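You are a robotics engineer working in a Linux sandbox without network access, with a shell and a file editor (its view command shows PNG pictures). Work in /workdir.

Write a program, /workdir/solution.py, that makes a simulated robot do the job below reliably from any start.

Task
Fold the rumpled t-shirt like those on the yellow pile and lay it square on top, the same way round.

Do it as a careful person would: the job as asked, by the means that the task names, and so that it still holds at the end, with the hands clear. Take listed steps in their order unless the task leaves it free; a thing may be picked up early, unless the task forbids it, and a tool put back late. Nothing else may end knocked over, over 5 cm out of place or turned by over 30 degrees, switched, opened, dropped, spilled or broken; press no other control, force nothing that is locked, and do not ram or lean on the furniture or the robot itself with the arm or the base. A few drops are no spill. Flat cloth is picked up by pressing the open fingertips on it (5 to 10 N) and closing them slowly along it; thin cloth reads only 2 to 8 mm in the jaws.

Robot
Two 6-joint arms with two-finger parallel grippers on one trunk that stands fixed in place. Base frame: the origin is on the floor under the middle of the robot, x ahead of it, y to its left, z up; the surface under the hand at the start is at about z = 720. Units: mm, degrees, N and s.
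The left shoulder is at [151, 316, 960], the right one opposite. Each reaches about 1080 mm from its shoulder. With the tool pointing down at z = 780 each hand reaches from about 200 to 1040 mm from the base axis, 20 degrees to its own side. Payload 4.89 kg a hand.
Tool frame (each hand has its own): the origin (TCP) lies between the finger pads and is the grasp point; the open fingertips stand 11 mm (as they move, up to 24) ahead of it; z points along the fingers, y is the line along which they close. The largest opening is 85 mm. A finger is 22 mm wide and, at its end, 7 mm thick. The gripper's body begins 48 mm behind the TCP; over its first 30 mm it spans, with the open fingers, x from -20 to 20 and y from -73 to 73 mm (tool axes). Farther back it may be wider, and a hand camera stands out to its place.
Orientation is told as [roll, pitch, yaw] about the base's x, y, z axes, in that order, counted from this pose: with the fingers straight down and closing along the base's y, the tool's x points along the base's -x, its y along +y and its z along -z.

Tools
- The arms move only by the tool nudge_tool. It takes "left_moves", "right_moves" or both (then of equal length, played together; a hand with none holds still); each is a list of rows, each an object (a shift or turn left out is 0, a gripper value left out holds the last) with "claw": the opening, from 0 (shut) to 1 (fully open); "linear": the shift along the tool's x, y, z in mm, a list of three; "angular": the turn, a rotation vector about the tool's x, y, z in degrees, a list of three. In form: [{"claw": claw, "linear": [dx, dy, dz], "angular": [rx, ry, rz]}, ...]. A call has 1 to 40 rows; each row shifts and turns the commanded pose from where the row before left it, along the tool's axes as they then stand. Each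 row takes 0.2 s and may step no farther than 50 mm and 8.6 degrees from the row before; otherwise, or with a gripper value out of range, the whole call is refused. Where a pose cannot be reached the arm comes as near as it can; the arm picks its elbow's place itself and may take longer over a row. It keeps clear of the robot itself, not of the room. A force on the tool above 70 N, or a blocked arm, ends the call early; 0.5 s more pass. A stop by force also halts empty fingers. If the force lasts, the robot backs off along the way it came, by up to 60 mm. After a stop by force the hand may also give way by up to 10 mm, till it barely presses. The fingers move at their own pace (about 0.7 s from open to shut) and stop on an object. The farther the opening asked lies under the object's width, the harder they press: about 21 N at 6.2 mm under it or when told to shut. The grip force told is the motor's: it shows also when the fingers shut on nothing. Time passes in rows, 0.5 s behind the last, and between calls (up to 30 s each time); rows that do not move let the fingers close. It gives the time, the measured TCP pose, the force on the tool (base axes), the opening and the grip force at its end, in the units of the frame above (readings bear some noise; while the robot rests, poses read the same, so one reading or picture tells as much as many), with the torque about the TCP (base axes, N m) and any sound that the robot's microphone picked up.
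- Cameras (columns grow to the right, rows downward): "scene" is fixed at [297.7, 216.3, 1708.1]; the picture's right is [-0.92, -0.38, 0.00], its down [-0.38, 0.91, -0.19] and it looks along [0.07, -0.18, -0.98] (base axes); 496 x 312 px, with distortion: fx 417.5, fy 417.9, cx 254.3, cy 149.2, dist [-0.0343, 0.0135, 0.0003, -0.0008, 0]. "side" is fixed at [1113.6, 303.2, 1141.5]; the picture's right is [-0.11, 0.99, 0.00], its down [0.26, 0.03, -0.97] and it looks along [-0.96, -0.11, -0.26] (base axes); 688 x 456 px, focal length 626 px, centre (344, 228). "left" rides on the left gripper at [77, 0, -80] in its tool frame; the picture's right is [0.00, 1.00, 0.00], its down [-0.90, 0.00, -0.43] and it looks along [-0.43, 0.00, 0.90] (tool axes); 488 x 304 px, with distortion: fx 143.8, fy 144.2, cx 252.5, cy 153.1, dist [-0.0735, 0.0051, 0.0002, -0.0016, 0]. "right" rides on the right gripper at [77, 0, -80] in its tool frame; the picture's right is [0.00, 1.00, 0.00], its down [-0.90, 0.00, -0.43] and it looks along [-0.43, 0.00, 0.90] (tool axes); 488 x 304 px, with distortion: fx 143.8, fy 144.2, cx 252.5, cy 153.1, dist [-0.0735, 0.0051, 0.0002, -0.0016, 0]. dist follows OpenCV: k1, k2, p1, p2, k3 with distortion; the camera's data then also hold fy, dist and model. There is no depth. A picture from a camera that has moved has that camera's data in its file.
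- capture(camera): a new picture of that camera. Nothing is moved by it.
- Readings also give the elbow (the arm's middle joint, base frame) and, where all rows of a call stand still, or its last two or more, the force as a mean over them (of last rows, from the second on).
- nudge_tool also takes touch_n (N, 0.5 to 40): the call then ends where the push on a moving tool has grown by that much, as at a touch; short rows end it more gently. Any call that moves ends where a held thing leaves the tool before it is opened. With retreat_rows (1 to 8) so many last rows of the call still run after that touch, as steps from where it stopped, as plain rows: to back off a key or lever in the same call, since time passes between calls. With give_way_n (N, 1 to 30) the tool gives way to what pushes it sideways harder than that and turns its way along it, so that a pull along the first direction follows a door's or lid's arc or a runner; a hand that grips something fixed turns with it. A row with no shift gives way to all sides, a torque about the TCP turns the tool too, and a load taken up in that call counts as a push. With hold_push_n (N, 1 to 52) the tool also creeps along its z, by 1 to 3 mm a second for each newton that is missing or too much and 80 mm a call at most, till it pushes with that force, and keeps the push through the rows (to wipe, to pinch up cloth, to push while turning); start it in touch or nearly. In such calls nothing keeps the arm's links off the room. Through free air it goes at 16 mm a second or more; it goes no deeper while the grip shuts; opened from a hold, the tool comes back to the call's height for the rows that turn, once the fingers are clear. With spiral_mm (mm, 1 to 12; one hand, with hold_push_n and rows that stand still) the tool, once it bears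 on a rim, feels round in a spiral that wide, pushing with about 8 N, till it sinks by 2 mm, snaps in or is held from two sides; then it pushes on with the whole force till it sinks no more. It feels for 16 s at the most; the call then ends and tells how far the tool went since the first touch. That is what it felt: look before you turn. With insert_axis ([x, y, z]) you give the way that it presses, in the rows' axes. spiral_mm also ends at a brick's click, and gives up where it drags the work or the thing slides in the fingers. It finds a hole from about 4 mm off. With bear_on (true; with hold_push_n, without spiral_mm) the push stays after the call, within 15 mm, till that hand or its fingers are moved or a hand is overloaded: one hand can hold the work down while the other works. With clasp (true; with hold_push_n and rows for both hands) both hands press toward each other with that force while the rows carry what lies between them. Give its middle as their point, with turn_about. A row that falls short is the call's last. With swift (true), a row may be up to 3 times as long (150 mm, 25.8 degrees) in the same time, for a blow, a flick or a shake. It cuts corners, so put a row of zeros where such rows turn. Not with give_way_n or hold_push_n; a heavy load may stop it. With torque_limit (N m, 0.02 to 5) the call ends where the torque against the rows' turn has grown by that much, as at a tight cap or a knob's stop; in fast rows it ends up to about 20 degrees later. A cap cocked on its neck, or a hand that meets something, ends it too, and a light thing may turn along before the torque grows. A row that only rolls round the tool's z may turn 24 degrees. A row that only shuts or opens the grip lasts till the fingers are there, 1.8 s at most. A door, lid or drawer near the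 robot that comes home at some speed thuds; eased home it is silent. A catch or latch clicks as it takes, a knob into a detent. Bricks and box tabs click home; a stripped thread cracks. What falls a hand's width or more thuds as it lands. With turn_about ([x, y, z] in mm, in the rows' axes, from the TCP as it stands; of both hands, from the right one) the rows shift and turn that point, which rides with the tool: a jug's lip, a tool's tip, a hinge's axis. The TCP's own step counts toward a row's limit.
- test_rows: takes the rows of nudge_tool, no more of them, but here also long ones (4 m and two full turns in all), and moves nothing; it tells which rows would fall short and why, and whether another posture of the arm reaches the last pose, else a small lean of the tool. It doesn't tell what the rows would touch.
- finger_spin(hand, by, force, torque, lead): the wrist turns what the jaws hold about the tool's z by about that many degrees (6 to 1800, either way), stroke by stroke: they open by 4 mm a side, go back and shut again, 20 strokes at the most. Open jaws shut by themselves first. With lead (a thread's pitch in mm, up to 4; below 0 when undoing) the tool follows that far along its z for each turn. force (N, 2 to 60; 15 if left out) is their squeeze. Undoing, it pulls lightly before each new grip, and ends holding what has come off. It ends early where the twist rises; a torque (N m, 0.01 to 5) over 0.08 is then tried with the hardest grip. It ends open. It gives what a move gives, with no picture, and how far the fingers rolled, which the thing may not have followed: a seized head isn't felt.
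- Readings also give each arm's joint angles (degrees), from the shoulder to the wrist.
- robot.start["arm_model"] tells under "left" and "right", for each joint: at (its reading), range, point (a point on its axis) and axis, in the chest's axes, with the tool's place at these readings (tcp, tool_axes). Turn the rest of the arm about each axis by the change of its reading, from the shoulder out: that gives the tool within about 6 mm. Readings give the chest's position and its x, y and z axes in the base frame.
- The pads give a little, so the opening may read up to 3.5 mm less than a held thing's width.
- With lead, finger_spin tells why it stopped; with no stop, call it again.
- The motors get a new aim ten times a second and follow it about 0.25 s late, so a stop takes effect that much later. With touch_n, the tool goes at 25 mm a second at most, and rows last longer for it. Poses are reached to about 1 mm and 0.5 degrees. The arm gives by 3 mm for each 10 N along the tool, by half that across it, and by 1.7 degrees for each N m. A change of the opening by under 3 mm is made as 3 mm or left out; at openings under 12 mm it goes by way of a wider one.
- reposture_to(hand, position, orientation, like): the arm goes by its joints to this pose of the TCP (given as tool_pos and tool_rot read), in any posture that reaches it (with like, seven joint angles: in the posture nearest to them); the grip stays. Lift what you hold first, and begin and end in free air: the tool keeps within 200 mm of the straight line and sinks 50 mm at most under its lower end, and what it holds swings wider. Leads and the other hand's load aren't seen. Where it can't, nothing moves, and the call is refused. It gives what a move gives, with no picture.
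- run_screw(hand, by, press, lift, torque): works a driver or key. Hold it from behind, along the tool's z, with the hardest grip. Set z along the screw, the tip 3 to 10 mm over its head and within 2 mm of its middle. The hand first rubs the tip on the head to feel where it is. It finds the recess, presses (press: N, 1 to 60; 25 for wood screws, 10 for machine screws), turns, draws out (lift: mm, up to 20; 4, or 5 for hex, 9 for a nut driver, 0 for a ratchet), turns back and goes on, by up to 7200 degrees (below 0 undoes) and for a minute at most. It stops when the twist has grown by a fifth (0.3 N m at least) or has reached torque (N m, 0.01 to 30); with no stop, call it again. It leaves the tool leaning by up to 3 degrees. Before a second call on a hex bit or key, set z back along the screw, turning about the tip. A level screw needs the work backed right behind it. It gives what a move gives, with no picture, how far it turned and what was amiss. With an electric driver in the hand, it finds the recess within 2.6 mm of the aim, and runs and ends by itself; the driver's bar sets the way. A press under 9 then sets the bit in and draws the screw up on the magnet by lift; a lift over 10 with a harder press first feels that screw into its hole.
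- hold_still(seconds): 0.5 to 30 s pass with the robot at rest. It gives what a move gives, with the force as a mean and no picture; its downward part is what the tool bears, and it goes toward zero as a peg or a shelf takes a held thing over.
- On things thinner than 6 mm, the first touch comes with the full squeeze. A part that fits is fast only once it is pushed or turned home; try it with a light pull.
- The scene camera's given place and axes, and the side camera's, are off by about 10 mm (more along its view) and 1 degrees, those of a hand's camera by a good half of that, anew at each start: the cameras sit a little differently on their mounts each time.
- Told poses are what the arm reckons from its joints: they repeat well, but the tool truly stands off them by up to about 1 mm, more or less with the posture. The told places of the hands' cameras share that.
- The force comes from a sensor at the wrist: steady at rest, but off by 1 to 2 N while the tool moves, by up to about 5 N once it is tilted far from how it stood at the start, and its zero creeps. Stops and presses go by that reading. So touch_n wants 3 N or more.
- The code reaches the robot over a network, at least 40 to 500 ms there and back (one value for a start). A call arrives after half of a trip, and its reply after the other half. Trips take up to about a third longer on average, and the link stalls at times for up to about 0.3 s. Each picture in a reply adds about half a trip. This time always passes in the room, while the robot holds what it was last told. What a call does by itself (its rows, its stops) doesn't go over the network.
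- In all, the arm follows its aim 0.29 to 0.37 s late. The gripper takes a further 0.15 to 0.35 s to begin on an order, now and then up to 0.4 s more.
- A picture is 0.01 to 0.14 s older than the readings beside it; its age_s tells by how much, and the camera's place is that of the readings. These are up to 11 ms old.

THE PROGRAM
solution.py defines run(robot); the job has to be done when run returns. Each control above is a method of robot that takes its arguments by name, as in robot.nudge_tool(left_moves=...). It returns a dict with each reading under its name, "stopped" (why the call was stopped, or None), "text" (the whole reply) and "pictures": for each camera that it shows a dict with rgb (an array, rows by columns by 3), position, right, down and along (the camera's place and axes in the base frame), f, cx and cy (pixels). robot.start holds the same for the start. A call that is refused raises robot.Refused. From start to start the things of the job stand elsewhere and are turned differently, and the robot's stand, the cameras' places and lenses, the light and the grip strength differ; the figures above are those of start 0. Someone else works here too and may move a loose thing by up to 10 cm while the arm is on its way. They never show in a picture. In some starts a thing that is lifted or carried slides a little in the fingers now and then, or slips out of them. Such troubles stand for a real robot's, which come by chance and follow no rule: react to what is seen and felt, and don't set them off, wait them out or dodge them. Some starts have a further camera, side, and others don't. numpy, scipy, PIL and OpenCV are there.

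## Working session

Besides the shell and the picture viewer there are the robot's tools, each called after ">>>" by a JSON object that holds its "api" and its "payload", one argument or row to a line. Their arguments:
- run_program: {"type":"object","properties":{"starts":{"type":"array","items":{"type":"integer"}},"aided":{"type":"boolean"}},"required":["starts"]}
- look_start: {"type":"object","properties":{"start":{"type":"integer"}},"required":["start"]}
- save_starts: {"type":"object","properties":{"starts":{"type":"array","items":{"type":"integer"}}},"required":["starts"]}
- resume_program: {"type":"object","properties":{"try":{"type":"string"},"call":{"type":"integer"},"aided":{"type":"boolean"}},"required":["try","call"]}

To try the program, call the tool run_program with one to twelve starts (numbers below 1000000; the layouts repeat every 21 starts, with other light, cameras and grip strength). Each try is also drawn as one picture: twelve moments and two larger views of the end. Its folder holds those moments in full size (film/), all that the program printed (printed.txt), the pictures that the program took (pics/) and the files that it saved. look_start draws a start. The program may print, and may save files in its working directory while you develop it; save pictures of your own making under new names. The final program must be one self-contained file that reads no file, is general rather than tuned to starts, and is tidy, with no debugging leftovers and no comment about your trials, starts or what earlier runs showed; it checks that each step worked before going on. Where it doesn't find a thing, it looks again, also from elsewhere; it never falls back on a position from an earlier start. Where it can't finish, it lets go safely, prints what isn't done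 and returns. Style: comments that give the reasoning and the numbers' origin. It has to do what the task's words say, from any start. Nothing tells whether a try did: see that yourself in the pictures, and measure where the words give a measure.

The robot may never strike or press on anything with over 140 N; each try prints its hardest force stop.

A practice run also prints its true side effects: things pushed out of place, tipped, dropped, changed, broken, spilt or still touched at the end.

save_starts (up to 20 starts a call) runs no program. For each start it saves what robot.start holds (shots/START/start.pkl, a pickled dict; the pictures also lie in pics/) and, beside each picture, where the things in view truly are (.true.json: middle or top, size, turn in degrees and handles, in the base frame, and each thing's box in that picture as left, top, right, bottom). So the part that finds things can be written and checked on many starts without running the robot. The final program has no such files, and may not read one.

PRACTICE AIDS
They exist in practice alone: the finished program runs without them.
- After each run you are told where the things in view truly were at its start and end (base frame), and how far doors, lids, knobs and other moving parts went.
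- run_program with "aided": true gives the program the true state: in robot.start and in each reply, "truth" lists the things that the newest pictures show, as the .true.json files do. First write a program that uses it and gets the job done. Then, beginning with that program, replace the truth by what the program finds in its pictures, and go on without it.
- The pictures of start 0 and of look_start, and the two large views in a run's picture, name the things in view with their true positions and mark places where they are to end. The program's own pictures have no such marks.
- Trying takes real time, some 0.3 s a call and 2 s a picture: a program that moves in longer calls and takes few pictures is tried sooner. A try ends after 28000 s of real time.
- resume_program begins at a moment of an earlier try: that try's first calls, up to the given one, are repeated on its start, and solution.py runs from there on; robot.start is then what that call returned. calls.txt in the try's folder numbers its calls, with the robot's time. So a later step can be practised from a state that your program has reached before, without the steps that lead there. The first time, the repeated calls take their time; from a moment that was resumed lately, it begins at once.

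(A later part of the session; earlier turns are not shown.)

```bash
cd /workdir && ls && wc -l src/*.py dev/*.py && cat build.sh && cat src/a_head.py src/b_arm.py
```

```text
build.sh
dev
hmap.py
lastlooks.py
lib0.py
log.txt
mkstate.py
mock.py
mockall.sh
mont.py
pics
runs
shots
show.py
solution.py
src
src_008
src_009
start0
sumlog.py
t_cal.py
t_cls.py
t_face.py
t_far.py
t_pile.py
t_rope.py
t_side.py
t_splay.py
tmp
v.py
   84 src/a_head.py
  330 src/b_arm.py
  401 src/c_eye.py
  573 src/d_job.py
   84 dev/core0.py
  123 dev/core1.py
   24 dev/e1.py
   41 dev/e2.py
   95 dev/e3.py
    7 dev/exp.py
   37 dev/resume.py
    1 dev/states.py
    4 dev/var.py
   82 dev/wrap.py
 1886 total
#!/bin/bash
cd /workdir
if [ "$1" = final ]; then cat src/a_head.py src/b_arm.py src/c_eye.py src/d_job.py > solution.py
else cat src/a_head.py src/b_arm.py src/c_eye.py src/d_job.py dev/var.py dev/wrap.py dev/states.py dev/resume.py dev/exp.py > solution.py; fi
python3 -c "import ast;ast.parse(open('solution.py').read())" && wc -l solution.py
"""Fold a rumpled t-shirt like those on the pile and lay it square on top.

Lengths are in mm and angles in degrees, in the robot's base frame.
"""
import itertools
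from collections import namedtuple
from contextlib import suppress

import cv2
import numpy as np
from scipy import ndimage
from scipy.optimize import least_squares
from scipy.spatial.transform import Rotation

HANDS = ("left", "right")
SIDE = {"left": 1, "right": -1}
OTHER = {"left": "right", "right": "left"}
TABLE_Z = 720.0            # given; every pinch feels for the true height itself
CLOTH_Z = TABLE_Z + 2      # the outline of two flat layers

# The shirt lying flat, as measured in top views. They serve to recognise it;
# the folds themselves are laid out from what is measured of it and of the pile.
BODY_WIDTH = 345
BODY_LENGTH = 480
SLEEVE_SPAN = 515
DIAGONAL = 575             # from a hem corner to the opposite sleeve's tip


class Setback(Exception):
    """A step did not work; the shirt has to be put down and looked at anew."""


class Miss(Setback):
    """A pinch took no cloth; the shirt still lies as it did."""


class Lost(Setback):
    """No loose shirt lies on the table."""


# ---------------------------------------------------------------- geometry

def vec(*values):
    return np.array(values, float)


def unit(v):
    return v / np.linalg.norm(v)


def bearing(v):
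    return float(np.degrees(np.arctan2(v[1], v[0])))


def toward(angle):
    return vec(np.cos(np.radians(angle)), np.sin(np.radians(angle)))


def leftward(v):
    return vec(-v[1], v[0])


def wrap(angle):
    return (angle + 180) % 360 - 180


def at_height(xy, z):
    return vec(xy[0], xy[1], z)


class Frame:
    """Axes on the table: u runs towards a shirt's collar, v to the left of u."""

    def __init__(self, origin, angle):
        self.origin, self.angle = np.array(origin, float), angle
        self.u = toward(angle)
        self.v = leftward(self.u)

    def point(self, u, v):
        return self.origin + u * self.u + v * self.v

    def local(self, points):
        return (points - self.origin) @ np.array([self.u, self.v]).T


# ---------------------------------------------------------------- the arms

FINGER_TIP = 24            # shut fingertips stand this far ahead of the TCP
TOOL_DOWN = np.diag([-1.0, 1.0, -1.0])
SAFE_MARGIN = 28           # the robot keeps its arms up to 25 mm farther apart than Arm's radii do

# A hand's waypoint: where the fingertips are, the yaw (0: closing along y, camera
# towards the robot), the lean as a rotation vector about level axes, the opening
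# (None keeps it) and the least number of rows to get there.
Way = namedtuple("Way", "tip yaw lean claw rows", defaults=((0.0, 0.0), None, 1))


def lean_to(direction, angle):
    """The lean that swings the fingertips towards a level direction."""
    return -leftward(direction) * angle


def cross(a, b):
    return vec(a[1] * b[2] - a[2] * b[1], a[2] * b[0] - a[0] * b[2], a[0] * b[1] - a[1] * b[0])


def segment_gaps(a, b):
    """Least distances between all segments of a and all of b (each n x 2 x 3)."""
    p, d1 = a[:, None, 0], (a[:, 1] - a[:, 0])[:, None]
    q, d2 = b[None, :, 0], (b[:, 1] - b[:, 0])[None]
    r = p - q
    aa, ee, bb = (d1 * d1).sum(-1), (d2 * d2).sum(-1), (d1 * d2).sum(-1)
    cc, ff = (d1 * r).sum(-1), (d2 * r).sum(-1)
    s = np.clip((bb * ff - cc * ee) / np.maximum(aa * ee - bb * bb, 1e-6), 0, 1)
    t = np.clip((bb * s + ff) / ee, 0, 1)
    s = np.clip((bb * t - cc) / aa, 0, 1)
    return np.linalg.norm(r + s[..., None] * d1 - t[..., None] * d2, axis=-1)


class Arm:
    """Closed-form posture of one arm (elbow up), to choose grips that both arms can make."""

    # Link lengths, from the joint points in robot.start["arm_model"].
    UPPER, FORE, OFFSET, WRIST, HAND = 425.0, 392.0, 134.0, 100.0, 242.0 + FINGER_TIP
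    # Radii of the links listed in links(), judged from pictures of the arms.
    RADII = vec(62, 58, 46, 44, 44, 42, 22, 26)

    def __init__(self, start, hand):
        self.side = SIDE[hand]
        self.base = vec(*start["arm_model"][hand]["point"][0]) + start["chest position"]

    def heading(self, point):
        """Direction of the arm's plane when its last wrist joint is over this point."""
        d = point[:2] - self.base[:2]
        return bearing(d) + self.side * np.degrees(np.arcsin(min(1, self.OFFSET / np.linalg.norm(d))))

    def wrist(self, tip, axis):
        """The last wrist joint, the one before it, and the normal of the arm's plane."""
        outer = tip - self.HAND * axis
        normal = at_height(-self.side * leftward(toward(self.heading(outer))), 0)
        return outer, outer - self.WRIST * self.side * unit(cross(normal, axis)), normal

    def slack(self, tip, axis):
        """How far the arm is from being fully stretched."""
        _, inner, normal = self.wrist(tip, axis)
        return self.UPPER + self.FORE - np.linalg.norm(inner - self.OFFSET * normal - self.base)

    def room(self, tip, axis):
        """How far the wrist is from being too near the shoulder, which the robot refuses at 197 mm."""
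        outer, inner, _ = self.wrist(tip, axis)
        return min(np.linalg.norm(inner - self.base) - 200, np.linalg.norm((outer - self.base)[:2]) - 170)

    def orientation(self, way):
        """The tool's axes at a waypoint; too far or too near for an upright tool, it leans."""
        axes = (Rotation.from_rotvec(at_height(way.lean, 0), degrees=True)
                * Rotation.from_euler("z", way.yaw, degrees=True)).as_matrix() @ TOOL_DOWN
        outward = way.tip[:2] - self.base[:2]
        direction = unit(outward) * (1 if np.linalg.norm(outward) > 450 else -1)
        # A nearly straight elbow is slow, so leave more slack up in the air.
        wanted = np.interp(way.tip[2], [800, 900], [6, 22])
        leant = axes
        for angle in range(2, 72, 2):
            if self.slack(way.tip, leant[:, 2]) >= wanted and self.room(way.tip, leant[:, 2]) >= 25:
                break
            leant = Rotation.from_rotvec(at_height(lean_to(direction, angle), 0), degrees=True).as_matrix() @ axes
        return leant

    def links(self, way):
        """The links as segments, and the least margin to any limit of this arm."""
        axes = self.orientation(way)
        x, y, z = axes.T
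        outer, inner, normal = self.wrist(way.tip, z)
        end = inner - self.OFFSET * normal
        chord = end - self.base
        length = np.linalg.norm(chord)
        along = (length ** 2 + self.UPPER ** 2 - self.FORE ** 2) / (2 * length)
        rise = np.sqrt(max(self.UPPER ** 2 - along ** 2, 0))
        elbow = self.base + unit(chord) * along + self.side * cross(normal, unit(chord)) * rise
        shift = self.OFFSET * normal
        tcp = way.tip - FINGER_TIP * z
        segments = np.array([
            (self.base, self.base + shift), (self.base + shift, elbow + shift), (elbow, end),
            (end, inner), (inner, outer), (outer, tcp - 75 * z),
            (tcp - 45 * z - 45 * y, tcp - 45 * z + 45 * y), (tcp - 110 * z, tcp - 85 * z + 80 * x)])
        # The last joint ends at 175 degrees either way; the yaw tells which turn it is on.
        reference = unit(outer - inner)
        spin = np.degrees(np.arctan2(cross(-x, reference) @ z, -x @ reference))
        upright = way.yaw - self.heading(outer)
        spin = upright + wrap(spin - upright)
        return segments, min(3 * (170 - abs(spin)), 2 * self.room(way.tip, z), 10 * self.slack(way.tip, z))


def blend(a, b, t):
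    return Way(a.tip + (b.tip - a.tip) * t, a.yaw + (b.yaw - a.yaw) * t,
               vec(*a.lean) + (vec(*b.lean) - a.lean) * t, b.claw)


class Hands:
    """Moves both hands along waypoints and keeps the newest readings."""

    def __init__(self, robot):
        self.robot, self.state = robot, robot.start
        self.arms = {h: Arm(robot.start, h) for h in HANDS}
        self.held = set()
        self.at = {}
        for h in HANDS:
            self.adopt(h)

    def axes(self, h):
        return Rotation.from_euler("xyz", self.state[h + "_tool_rot"], degrees=True).as_matrix() @ TOOL_DOWN

    def tip(self, h):
        return self.state[h + "_tool_pos"] + FINGER_TIP * self.axes(h)[:, 2]

    def adopt(self, h):
        """Take the measured place and yaw as the hand's waypoint, as after a stop."""
        axes, heading = self.axes(h), self.arms[h].heading(self.tip(h))
        upright = Rotation.align_vectors([[0, 0, -1]], [axes[:, 2]])[0].apply(axes[:, 0])
        self.at[h] = Way(self.tip(h), heading + wrap(bearing(-upright) - heading))

    def margin(self, tracks, spacing=120):
        """Least margin to joint limits and between the arms; a hand with no track stays."""
        count = max(map(len, tracks.values()))
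        full = {h: list(tracks.get(h, [self.at[h]])) for h in HANDS}
        for track in full.values():
            track += track[-1:] * (count - len(track))
        least = np.inf
        for i in range(count):
            legs = {h: (full[h][max(i - 1, 0)], full[h][i]) for h in HANDS}
            steps = 1 + int(max(max(np.linalg.norm(b.tip - a.tip), 2 * abs(b.yaw - a.yaw))
                                for a, b in legs.values()) / spacing)
            for step in range(1, steps + 1):
                (one, m1), (two, m2) = (self.arms[h].links(blend(*legs[h], step / steps)) for h in HANDS)
                gaps = segment_gaps(one, two) - Arm.RADII[:, None] - Arm.RADII[None]
                least = min(least, m1, m2, gaps.min())
        return least

    def rows(self, tracks, step):
        """Cut waypoints into rows; the hands reach their waypoints together."""
        rows = {h: [] for h in tracks}
        now = {h: (self.at[h]._replace(tip=self.tip(h)), self.axes(h)) for h in tracks}
        for i in range(max(map(len, tracks.values()))):
            goals = {h: track[min(i, len(track) - 1)] for h, track in tracks.items()}
            count = 1
            for h, goal in goals.items():
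                way, axes = now[h]
                turn = Rotation.from_matrix(axes.T @ self.arms[h].orientation(goal)).magnitude()
                count = max(count, goal.rows, np.ceil(np.linalg.norm(goal.tip - way.tip) / step),
                            np.ceil(max(np.degrees(turn), abs(goal.yaw - way.yaw)) / 8))
            for h, goal in goals.items():
                way, axes = now[h]
                for j in range(1, int(count) + 1):
                    aim = self.arms[h].orientation(blend(way, goal, j / count))
                    turn = Rotation.from_matrix(axes.T @ aim).as_rotvec(degrees=True)
                    turn *= min(1, 8.5 / max(np.linalg.norm(turn), 1e-9))
                    turned = axes @ Rotation.from_rotvec(turn, degrees=True).as_matrix()
                    shift = (goal.tip - way.tip) / count - FINGER_TIP * (turned[:, 2] - axes[:, 2])
                    row = {"linear": (axes.T @ shift).tolist(), "angular": turn.tolist()}
                    if goal.claw is not None:
                        row["claw"] = float(goal.claw)
                    rows[h].append(row)
                    axes = turned
                now[h] = goal, axes
        return rows

    def send(self, rows, **options):
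        """Gives what went wrong, if anything did."""
        try:
            self.state = self.robot.nudge_tool(**{h + "_moves": r for h, r in rows.items()}, **options)
        except self.robot.Refused as refusal:
            return str(refusal)
        return self.state["stopped"] or ("out of reach" if "out of reach" in self.state["text"] else None)

    def move(self, tracks, step=45, first_row=None, **options):
        """Play the tracks. Any stop but an asked-for touch, or an emptied hand, is a setback."""
        rows = {h: [first_row] * bool(first_row) + r for h, r in self.rows(tracks, step).items()}
        total, trouble = len(next(iter(rows.values()))), None
        for first in range(0, total, 40):
            trouble = self.send({h: r[first:first + 40] for h, r in rows.items()}, **options)
            if trouble:
                break
        if trouble and not ("touch_n" in options and "as much as was asked" in trouble):
            for h in tracks:
                self.adopt(h)
            raise Setback(trouble)
        for h, track in tracks.items():
            self.at[h] = track[-1]._replace(tip=self.tip(h) if trouble else track[-1].tip, claw=None, rows=1)
        if not all(map(self.has_cloth, self.held)):
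            raise Setback("the cloth has left a hand")
        return bool(trouble)

    def has_cloth(self, h):
        # One layer reads 0.8 mm, empty jaws 0.
        return self.state[h + "_opening"] > 0.5

    def shifted(self, h, xy=(0, 0), z=0, **changes):
        return self.at[h]._replace(tip=self.at[h].tip + at_height(xy, z), **changes)

    def parked(self, h):
        """High on the hand's own side, out of the other arm's way and view."""
        return Way(vec(380, 440 * SIDE[h], 1060), 0.0, claw=1.0)

    def travel(self, goals):
        """Take empty hands to their goals, by a way on which the arms clear each other."""
        moving = list(goals)
        raised = {h: self.shifted(h, z=max(0, min(900, goals[h].tip[2]) - self.at[h].tip[2])) for h in moving}
        routes = [{h: [goals[h]] for h in moving}]
        for first in moving if len(moving) == 2 else []:
            second = OTHER[first]
            routes.append({first: [goals[first]] * 2, second: [raised[second], goals[second]]})
            routes.append({first: [raised[first], goals[first], goals[first]],
                           second: [self.parked(second), self.parked(second), goals[second]]})
        routes.append({h: [self.parked(h), goals[h]] for h in moving})
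        best, best_margin = None, -np.inf
        ends = min(self.margin({h: [goals[h]] for h in moving}), self.margin({h: [raised[h]] for h in moving}))
        for route in routes:
            margin = self.margin({h: [raised[h]] + route[h] for h in moving}, spacing=60)
            if margin > best_margin:
                best, best_margin = route, margin
            if margin >= min(SAFE_MARGIN + 10, ends - 2):
                break
        rise = any(raised[h].tip[2] > self.at[h].tip[2] + 20 for h in moving)
        self.move({h: [raised[h]] * rise + best[h] for h in moving})

    def assign(self, choices):
        """Of several sets of strokes, the best set with a hand for each stroke, and its margin.

        A stroke is a list of waypoints that begins with a pinch. Half a turn of the
        tool gives the same pinch, which keeps the cameras and the last joints clear.
        """
        best, best_score, best_margin = None, -np.inf, -np.inf
        ample = SAFE_MARGIN + 20
        for rank, strokes in enumerate(choices):
            for hands in itertools.permutations(HANDS, len(strokes)):
                options = [self.turnings(h, stroke) for h, stroke in zip(hands, strokes)]
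                for picked in itertools.product(*options):
                    cost = 3 * rank + sum(c for _, c in picked)
                    if ample - cost <= best_score:
                        continue
                    tracks = {h: [self.at[h] if h in self.held else self.parked(h)] for h in HANDS}
                    tracks.update({h: track for h, (track, _) in zip(hands, picked)})
                    margin = self.margin(tracks)
                    score = min(margin, ample) - cost
                    if score > best_score:
                        best, best_score, best_margin = {h: tracks[h] for h in hands}, score, margin
        return best, best_margin

    def turnings(self, h, stroke):
        """The stroke in each half turn that the last joint allows, with a cost for awkwardness."""
        arm, found = self.arms[h], []
        spins = np.array([way.yaw - arm.heading(way.tip) for way in stroke])
        # A pinch needs both fingertips on the cloth, so the tool should not have to lean for it.
        lean = np.degrees(np.arccos(min(1, -arm.orientation(stroke[0]._replace(lean=(0, 0)))[2, 2])))
        for offset in range(-360, 361, 180):
            if h not in self.held and abs(spins + offset).max() < 168:
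                cost = 1.5 * lean + 0.03 * abs(spins[0] + offset) + 0.01 * np.linalg.norm(stroke[0].tip - arm.base)
                found.append(([way._replace(yaw=way.yaw + offset) for way in stroke], cost))
        return found

    def pinch(self, spots, width):
        """Press the part-open fingertips on the cloth at each hand's waypoint and shut them slowly."""
        claw = width / 85
        self.travel({h: way._replace(tip=way.tip + vec(0, 0, 100), claw=claw) for h, way in spots.items()})
        self.move({h: [way] for h, way in spots.items()})
        # Steps of about 7 mm; 7 N is the middle of the push that picks up flat cloth.
        rows = [{}] * 2 + [{"claw": float(c)} for c in np.linspace(claw, 0, round(width / 7) + 1)[1:]]
        trouble = self.send({h: rows for h in spots}, hold_push_n=7)
        for h in spots:
            self.at[h] = self.at[h]._replace(tip=self.tip(h))
        if trouble or not all(map(self.has_cloth, spots)):
            self.release(spots, width=width)
            raise Setback(trouble) if trouble else Miss("a pinch took no cloth")
        self.held |= set(spots)

    def let_go(self, tracks, width=24):
        """Open, in a row of its own so that the fingers are there in time, and play the tracks."""
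        self.held -= set(tracks)
        self.move(tracks, first_row={"claw": width / 85})

    def release(self, hands, onward=(0, 0), width=24, rise=70):
        """Open and rise. Going onward first, the trailing finger brushes the pinched edge flat."""
        self.let_go({h: [self.shifted(h, onward, rows=3)] * any(onward) + [self.shifted(h, onward, rise)]
                     for h in hands}, width)

    def back_off(self):
        """Lift the hands a little, each in the direction that leaves the arms most room."""
        shifts = [(0, 0)] + [50 * toward(angle) for angle in range(0, 360, 60)]
        choices = [{h: [self.shifted(h, shift, 50)] for h, shift in zip(HANDS, pair)}
                   for pair in itertools.product(shifts, repeat=2)]
        self.move(max(choices, key=lambda tracks: min(self.margin(tracks), 2 * SAFE_MARGIN)))

    def spaced(self, span):
        """Waypoints that put the hands this far apart about their present middle."""
        gap = self.at["left"].tip - self.at["right"].tip
        shift = unit(gap) * (span - np.linalg.norm(gap)) / 2
        return {h: [self.at[h]._replace(tip=self.at[h].tip + SIDE[h] * shift)] for h in HANDS}

    def span(self):
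        return np.linalg.norm(self.tip("left") - self.tip("right"))

    def tauten(self, limit):
        """Part the hands up to a limit, ease off if the cloth pulls, and give the span reached.

        3 N is the least that the wrist feels; a pinch slips at about 15 N.
        """
        pulled = self.move(self.spaced(limit), touch_n=3)
        span = self.span()
        if pulled:
            self.move(self.spaced(span - 12))
        return span

    def capture(self, camera):
        return self.robot.capture(camera=camera)["pictures"][camera]
```

```bash
cd /workdir && cat src/c_eye.py
```

```text
# ---------------------------------------------------------------- pictures

CELL = 2.0                 # of the top view; a hand camera resolves about 3 mm at the table
GRID = np.stack(np.meshgrid(np.arange(100, 1400, CELL), np.arange(-900, 900, CELL), indexing="ij"), -1)


def project(view, points):
    """Pixel places of base-frame points, with the lens's distortion."""
    c = (points - view["position"]) @ np.array([view["right"], view["down"], view["along"]]).T
    depth = np.maximum(c[..., 2], 1e-3)
    x, y = c[..., 0] / depth, c[..., 1] / depth
    k1, k2, p1, p2, k3 = view.get("dist", np.zeros(5))
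    r2 = np.minimum(x * x + y * y, 100)
    radial = 1 + r2 * (k1 + r2 * (k2 + r2 * k3))
    column = view["f"] * (x * radial + 2 * p1 * x * y + p2 * (r2 + 2 * x * x)) + view["cx"]
    row = view.get("fy", view["f"]) * (y * radial + p1 * (r2 + 2 * y * y) + 2 * p2 * x * y) + view["cy"]
    return np.where((r2 < 9)[..., None], np.stack([column, row], -1), -1000.0)


def on_plane(xy, z):
    return np.concatenate([xy, np.full(xy.shape[:-1] + (1,), z)], -1)


def sample(view, pixels):
    return cv2.remap(view["rgb"], pixels.astype(np.float32), None, cv2.INTER_CUBIC).astype(np.float32)


def top_view(view, z, places=GRID):
    """The picture as it falls on the level plane at height z."""
    return sample(view, project(view, on_plane(places, z)))


def remounted(view, error):
    """The view with its camera turned and shifted on the mount (camera axes)."""
    axes = np.array([view["right"], view["down"], view["along"]])
    right, down, along = Rotation.from_rotvec(error[:3], degrees=True).as_matrix().T @ axes
    return dict(view, right=right, down=down, along=along, position=view["position"] + error[3:] @ axes)


# Ratios of the colour channels hold in light and shade. The cloth has red 1.2 to
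# 1.5 times green and blue under half of green; the table has red under 0.9 of green.

def is_cloth(rgb):
    r, g, b = np.moveaxis(rgb + 1, -1, 0)
    return (r > 1.06 * g) & (g > 0.56 * r) & (b < 0.64 * g) & (r > 30)


def is_table(rgb):
    r, g, b = np.moveaxis(rgb + 1, -1, 0)
    return (g > 1.06 * r) & (g > 0.93 * b) & (g > 30)


def ink(rgb):
    """0 on plain cloth, about 1 on the dark print, which is as blue as it is green."""
    return np.clip(((rgb[..., 2] + 5) / (rgb[..., 1] + 5) - 0.5) / 0.4, 0, 1)


def patches(mask, least_area):
    """The mask's separate patches with their holes filled, largest first."""
    count, labels, stats, _ = cv2.connectedComponentsWithStats(mask.astype(np.uint8), connectivity=4)
    order = sorted(range(1, count), key=lambda i: -stats[i, 4])
    found = []
    for i in order:
        if stats[i, 4] * CELL ** 2 >= least_area:
            filled = np.zeros(mask.shape, np.uint8)
            contours, _ = cv2.findContours((labels == i).astype(np.uint8), cv2.RETR_EXTERNAL, cv2.CHAIN_APPROX_NONE)
            found.append(cv2.drawContours(filled, contours, -1, 1, -1) > 0)
    return found


def opened(mask, size):
    kernel = cv2.getStructuringElement(cv2.MORPH_ELLIPSE, (size, size))
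    return cv2.morphologyEx(mask.astype(np.uint8), cv2.MORPH_OPEN, kernel) > 0


def polygon_mask(corners):
    """The cells inside the convex hull of some points."""
    cells = np.round((corners - GRID[0, 0]) / CELL)[:, ::-1].astype(np.int32)
    return cv2.fillConvexPoly(np.zeros(GRID.shape[:2], np.uint8), cv2.convexHull(cells), 1) > 0


class Table:
    """The green top as a rectangle: its turn, and its four edges in its own axes."""

    def __init__(self, views):
        votes = sum(opened(is_table(top_view(v, TABLE_Z)), 5).astype(int) for v in views)
        tops = patches(votes > 0, 200 * 200)
        if not tops:
            raise Setback("no table in sight")
        points = GRID[tops[0]][::7]
        turn = cv2.minAreaRect(points.astype(np.float32))[2]
        self.angle = (turn + 45) % 90 - 45
        local = Frame((0, 0), self.angle).local(points)
        self.edges = np.concatenate([np.percentile(local, 0.3, 0), np.percentile(local, 99.7, 0)])

    def corners(self, inset=0):
        x0, y0, x1, y1 = self.edges + inset * vec(1, 1, -1, -1)
        frame = Frame((0, 0), self.angle)
        return np.array([frame.point(x, y) for x, y in ((x0, y0), (x1, y0), (x1, y1), (x0, y1))])

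    def inset_of(self, points):
        """How far points lie inside the nearest edge."""
        local = Frame((0, 0), self.angle).local(points)
        return np.minimum(local - self.edges[:2], self.edges[2:] - local).min(-1)

    def edge_points(self, angle, edges, which, along, outward=0.0):
        """Points on the edges; which is 0 to 3 for the least x and y, then the greatest."""
        across = edges[which] + np.where(which < 2, -1, 1) * outward
        x, y = np.where(which % 2 == 0, across, along), np.where(which % 2 == 0, along, across)
        frame = Frame((0, 0), angle)
        return on_plane(x[:, None] * frame.u + y[:, None] * frame.v, TABLE_Z)

    def find_edges(self, view, reach):
        """Where the green ends in a picture, looking up to reach pixels across each edge."""
        spans = [np.arange(self.edges[1 - k % 2] + 40, self.edges[3 - k % 2] - 40, 12) for k in range(4)]
        which, along = np.repeat(range(4), list(map(len, spans))), np.concatenate(spans)
        pixels = project(view, self.edge_points(self.angle, self.edges, which, along))
        tangent = project(view, self.edge_points(self.angle, self.edges, which, along + 1)) - pixels
        outward = project(view, self.edge_points(self.angle, self.edges, which, along, 1)) - pixels
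        normal = tangent[:, ::-1] * (1, -1) / np.maximum(np.linalg.norm(tangent, axis=1), 1e-9)[:, None]
        scale = (normal * outward).sum(1)
        normal *= np.sign(scale)[:, None]
        offsets = np.arange(-reach - 3, reach + 3.01, 0.25)
        lines = pixels[:, None] + normal[:, None] * offsets[:, None]
        height, width = view["rgb"].shape[:2]
        usable = (abs(scale) > 0.12) & ((lines > 2) & (lines < (width - 3, height - 3))).all((1, 2))
        colours = sample(view, lines)
        green = is_table(colours)
        found = []
        for i in np.flatnonzero(usable & green[:, :12].all(1) & ~green[:, -8:].any(1)):
            end = int(np.clip(np.argmin(green[i]), 12, len(offsets) - 13))
            inside, outside = colours[i, end - 12:end - 8].mean(0), colours[i, end + 8:end + 12].mean(0)
            change = outside - inside
            if is_cloth(outside) or np.linalg.norm(change) < 25:
                continue
            # The share of the way that still has the inner colour gives the edge within a pixel.
            share = np.clip((colours[i, end - 10:end + 11] - inside) @ change / (change @ change), 0, 1)
            place = offsets[end + 10] + 0.125 - 0.25 * share.sum()
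            found.append((which[i], along[i], *(pixels[i] + place * normal[i]), *normal[i]))
        return np.array(found).reshape(-1, 6)

    def calibrate(self, views):
        """Fit the edges and both hand cameras' mounting errors to views from several poses.

        The told places are off by some 5 mm and half a degree, which makes up to
        12 mm at the table: too much to pinch a hem by its last 10 mm.
        """
        x = np.concatenate([np.zeros(12), [self.angle], self.edges])
        spread = np.tile([0.6] * 3 + [6.0] * 3, 2)

        def mounts(x):
            return {"left": x[:6], "right": x[6:12]}

        def misses(x):
            parts = [x[:12] / spread, (x[13:] - self.edges) / 100]
            for (h, view), e in zip(views, seen):
                points = self.edge_points(x[12], x[13:], e[:, 0].astype(int), e[:, 1])
                # Neighbouring edge points share their errors, hence the light weight.
                parts.append(((project(remounted(view, mounts(x)[h]), points) - e[:, 2:4]) * e[:, 4:]).sum(1) / 0.8)
            return np.concatenate(parts)

        for reach in (9, 5, 2.5):
            seen = [self.find_edges(remounted(view, mounts(x)[h]), reach) for h, view in views]
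            x = least_squares(misses, x, loss=table_loss, x_scale=np.r_[spread, 0.5, [5] * 4], max_nfev=25).x
            self.angle, self.edges = x[12], x[13:]
        return mounts(x)


def table_loss(squares):
    """Cauchy loss for edge points, as fingers and arms hide edges; plain for the 16 priors."""
    loss = np.array([np.log1p(squares), 1 / (1 + squares), -1 / (1 + squares) ** 2])
    loss[:, :16] = [squares[:16], np.ones(16), np.zeros(16)]
    return loss


class Folded:
    """A folded shirt, such as the pile's top one: a frame at its middle, its size and its height."""

    def __init__(self, frame, length, width, top):
        self.frame, self.length, self.width, self.top = frame, length, width, top
        self.emblem = None     # where in the frame its print lies

    def corners(self, grown=0):
        return np.array([self.frame.point(a * (self.length / 2 + grown), b * (self.width / 2 + grown))
                         for a, b in ((1, 1), (1, -1), (-1, -1), (-1, 1))])

    def distance(self, points):
        beyond = abs(self.frame.local(points)) - (self.length / 2, self.width / 2)
        return np.linalg.norm(np.maximum(beyond, 0), axis=-1) + np.minimum(beyond.max(-1), 0)

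    def cover(self, view, grown=12):
        """The cells of the table that the pile hides in a view."""
        eye = view["position"]
        foot = self.corners(grown)
        top = eye[:2] + (foot - eye[:2]) * (eye[2] - CLOTH_Z) / (eye[2] - self.top)
        return polygon_mask(np.concatenate([foot, top]))


def local_grid(frame, reach):
    steps = np.arange(-reach, reach + 1, CELL)
    u, v = np.meshgrid(steps, steps, indexing="ij")
    return u, v, frame.origin + u[..., None] * frame.u + v[..., None] * frame.v


def print_height(first, second, middle):
    """The height at which two views of a print agree best."""
    places = local_grid(Frame(middle, 0), 80)[2]
    heights = np.arange(TABLE_Z, TABLE_Z + 160, 2)
    scores = []
    for z in heights:
        # The places slide along the first view's rays, so that they stay on the print.
        eye = first["position"]
        shifted = eye[:2] + (places - eye[:2]) * (eye[2] - z) / (eye[2] - CLOTH_Z)
        a, b = (top_view(view, z, shifted)[..., 0].ravel() for view in (first, second))
        scores.append(np.corrcoef(a, b)[0, 1] if min(a.std(), b.std()) > 1 else 0)
    return heights[np.argmax(scores)], max(scores)


def find_print(view, z, frame, angles):
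    """The frame of the print near a frame's origin, trying these angles, and how well it matches.

    As seen on the pile, the print is a dark block of letters, 75 by 64 mm, with
    paler waves, 36 by 116 mm, on its side away from the collar.
    """
    u, v, _ = local_grid(frame, 74)
    pattern = ((abs(u - 22) < 37) & (abs(v) < 28 + 0.17 * u)) + 0.55 * ((abs(u + 43) < 18) & (abs(v) < 58))
    pattern = cv2.GaussianBlur(pattern.astype(np.float32), (0, 0), 2)
    best, best_match = None, -1
    for angle in angles:
        turned = Frame(frame.origin, wrap(angle))
        red = top_view(view, z, local_grid(turned, 74 + 36)[2])[..., 0]
        _, match, _, (column, row) = cv2.minMaxLoc(cv2.matchTemplate(-red, pattern, cv2.TM_CCOEFF_NORMED))
        if match > best_match:
            best, best_match = Frame(turned.point(row * CELL - 36, column * CELL - 36), turned.angle), match
    return best, best_match


def cloth_near(view, near, z):
    """The points of the pile-sized patch of cloth that lies about there, if any."""
    for patch in patches(opened(is_cloth(top_view(view, z)), 3), 150 * 150):
        if np.linalg.norm(GRID[patch].mean(0) - near) < 160:
            return GRID[patch]
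    return None


def measure_pile(view, near, top):
    """The pile in a view from above, or None if no printed rectangle lies there."""
    points = cloth_near(view, near, top - 8)      # its outline lies half a shirt's thickness lower
    if points is None:
        return None
    turn = cv2.minAreaRect(points.astype(np.float32))[2]
    emblem, match = find_print(view, top, Frame(points.mean(0), 0), turn + 90 * np.arange(4))
    pile = fit_box(points, Frame(points.mean(0), emblem.angle), top)
    pile.emblem = pile.frame.local(emblem.origin)
    return pile if match > 0.6 and 0.85 < len(points) * CELL ** 2 / (pile.length * pile.width) < 1.1 else None


def edge_profile(local, axis, sign, places, width=10):
    """How far a patch reaches along one axis, in bands across the other."""
    reach = np.full(len(places), np.nan)
    for i, place in enumerate(places):
        band = local[abs(local[:, 1 - axis] - place) <= width / 2, axis] * sign
        if len(band):
            reach[i] = np.percentile(band, 100 * max(0, 1 - 0.25 * width / CELL / len(band))) + CELL / 2
    return sign * reach


def slope_of(places, values):
    """Median slope between points half the range apart: steady against a dent."""
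    half = len(places) // 2
    return np.nanmedian((values[half:2 * half] - values[:half]) / (places[half:2 * half] - places[:half]))


def fit_box(points, frame, top):
    """The rectangle that is square to a folded shirt's sides and foot."""
    for _ in range(2):
        local = frame.local(points)
        low, high = np.percentile(local, 1, 0), np.percentile(local, 99, 0)
        us, vs = (np.linspace(low[k] + 30, high[k] - 30, 16) for k in (0, 1))
        sides = [edge_profile(local, 1, s, us) for s in (-1, 1)]
        ends = [edge_profile(local, 0, s, vs) for s in (-1, 1)]
        slope = (slope_of(us, sides[0]) + slope_of(us, sides[1]) - slope_of(vs, ends[0])) / 3
        (v0, v1), (u0, u1) = np.nanmedian(sides, 1), np.nanmedian(ends, 1)
        frame = Frame(frame.point((u0 + u1) / 2, (v0 + v1) / 2), frame.angle + np.degrees(np.arctan(slope)))
    return Folded(frame, u1 - u0, v1 - v0, top)


class Outline:
    """The loose shirt as seen from above."""

    def __init__(self, mask, image):
        self.points = GRID[mask]
        self.area = len(self.points) * CELL ** 2
        self.red = image[..., 0]
        self.middle = self.points.mean(0)
        self.hull = cv2.convexHull(self.points.astype(np.float32))[:, 0].astype(float)
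        # Letters cut by a fold leave notches in the mask; the outline's own blur looks like ink.
        inner = cv2.morphologyEx(mask.astype(np.uint8), cv2.MORPH_CLOSE, np.ones((15, 15), np.uint8))
        inner = (cv2.erode(inner, np.ones((7, 7), np.uint8)) > 0) & ~is_table(image)
        self.print_area = (inner & (ink(image) > 0.4)).sum() * CELL ** 2

    def inside(self, tip, radius=28):
        """The middle of the cloth round a point of the outline: a place to pinch."""
        return self.points[np.linalg.norm(self.points - tip, axis=1) < radius].mean(0)

    def farthest(self, direction):
        return self.hull[np.argmax(self.hull @ direction)]

    def corner(self, frame, end, side, along, across):
        """The place that lies so far inside a corner; end and side are the signs of its u and v."""
        local = frame.local(self.points) * (end, side)
        u, v = local[np.argmax(local.sum(1))]
        u_edge = local[abs(local[:, 1] - (v - across)) < 9, 0].max() + CELL / 2
        v_edge = local[abs(local[:, 0] - (u - along)) < 9, 1].max() + CELL / 2
        return frame.point(end * (u_edge - along), side * (v_edge - across))

    def ends(self):
        gaps = np.linalg.norm(self.hull[:, None] - self.hull, axis=2)
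        return self.hull[list(np.unravel_index(gaps.argmax(), gaps.shape))]

    def sleeves(self):
        """Both sleeves' tips, if the shirt lies folded along its diagonal.

        The free sleeve then stands some 280 mm off the fold, a third of the way
        from the hem corner; the other sleeve is the fold's far end.
        """
        a, b = self.ends()
        length = np.linalg.norm(b - a)
        along = unit(b - a)
        across = leftward(along) * np.sign((self.middle - a) @ leftward(along))
        depth = (self.points - a) @ across
        if length < DIAGONAL - 70 or not 200 < depth.max() < 350 or depth.min() < -70:
            return None
        if (self.points[depth > depth.max() - 40].mean(0) - a) @ along > length / 2:
            a, b, along = b, a, -along
        free = self.farthest(across - 0.6 * along)
        if not SLEEVE_SPAN - 110 < np.linalg.norm(free - b) < SLEEVE_SPAN + 40:
            return None
        return self.inside(free, 34), self.inside(b, 40)

    def hem(self):
        """A frame at the middle of the hem, if the lower body lies open."""
        corners = cv2.approxPolyDP(self.hull.astype(np.float32), 8, True)[:, 0].astype(float)
        us, vs = np.arange(35, 200, 12.0), np.arange(-130, 131, 13.0)
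        best, least = None, 9.0
        for a, b in itertools.combinations(corners, 2):
            if abs(np.linalg.norm(b - a) - BODY_WIDTH) > 45:
                continue
            inward = leftward(unit(b - a))
            frame = Frame((a + b) / 2, bearing(inward * np.sign((self.middle - a) @ inward)))
            if frame.local(self.hull)[:, 0].min() < -35:
                continue
            for _ in range(3):
                local = frame.local(self.points)
                right, left = (edge_profile(local, 1, s, us) for s in (-1, 1))
                foot = edge_profile(local, 0, -1, vs)
                if np.isnan(np.r_[left, right, foot]).any():
                    break
                slope = (slope_of(us, left) + slope_of(us, right) - slope_of(vs, foot)) / 3
                frame = Frame(frame.point(np.median(foot), np.median(left + right) / 2 - slope * us.mean()),
                              frame.angle + np.degrees(np.arctan(slope)))
            else:
                width = np.median(left - right)
                miss = max(left.std(), right.std(), foot.std(), abs(width - BODY_WIDTH) / 4)
                if miss < least:
                    best, least = frame, miss
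        return best

    def is_spread(self, hem):
        """Whether collar, shoulders and both sleeves lie out as well."""
        u, v = hem.local(self.points).T
        return (u.max() > BODY_LENGTH - 35 and min(v.max(), -v.min()) > SLEEVE_SPAN / 2 - 45
                and all((u[abs(v - side * 120) < 10] > BODY_LENGTH - 75).any() for side in (1, -1)))

    def is_face_up(self, hem):
        """The print covers 4000 square mm, unless the collar has flopped over.

        The flap then hides it on a shirt that lies face up, and on one that lies
        face down it shows the top row of letters as a dark stretch along the fold.
        """
        if self.print_area > 1800:
            return True
        right, left = edge_profile(hem.local(self.points), 0, 1, (-70, 70), 30)
        if not min(right, left) < BODY_LENGTH - 70:
            return False
        v, depth = np.meshgrid(np.arange(-84, 85, 2.0), np.arange(6, 15, 2.0))
        u = (right + left) / 2 + (left - right) * v / 140 - depth
        cells = (hem.origin + u[..., None] * hem.u + v[..., None] * hem.v - GRID[0, 0]) / CELL
        red = ndimage.map_coordinates(self.red, np.moveaxis(cells, -1, 0), order=1)
        return red[abs(v) < 32].mean() > 0.88 * red[abs(v) > 54].mean()

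    def side_edge(self, hem, side):
        """A frame that runs along one side from the hem, and how far that side is from straight."""
        local = hem.local(self.points)
        us = np.arange(25, 410, 16.0)
        edge = edge_profile(local, 1, side, us)
        slope = slope_of(us, edge)
        offset = np.nanmedian(edge - slope * us)
        frame = Frame(hem.point(0, offset), hem.angle + np.degrees(np.arctan(slope)))
        return frame, abs(np.nan_to_num(edge - slope * us - offset, nan=99)).max()
```

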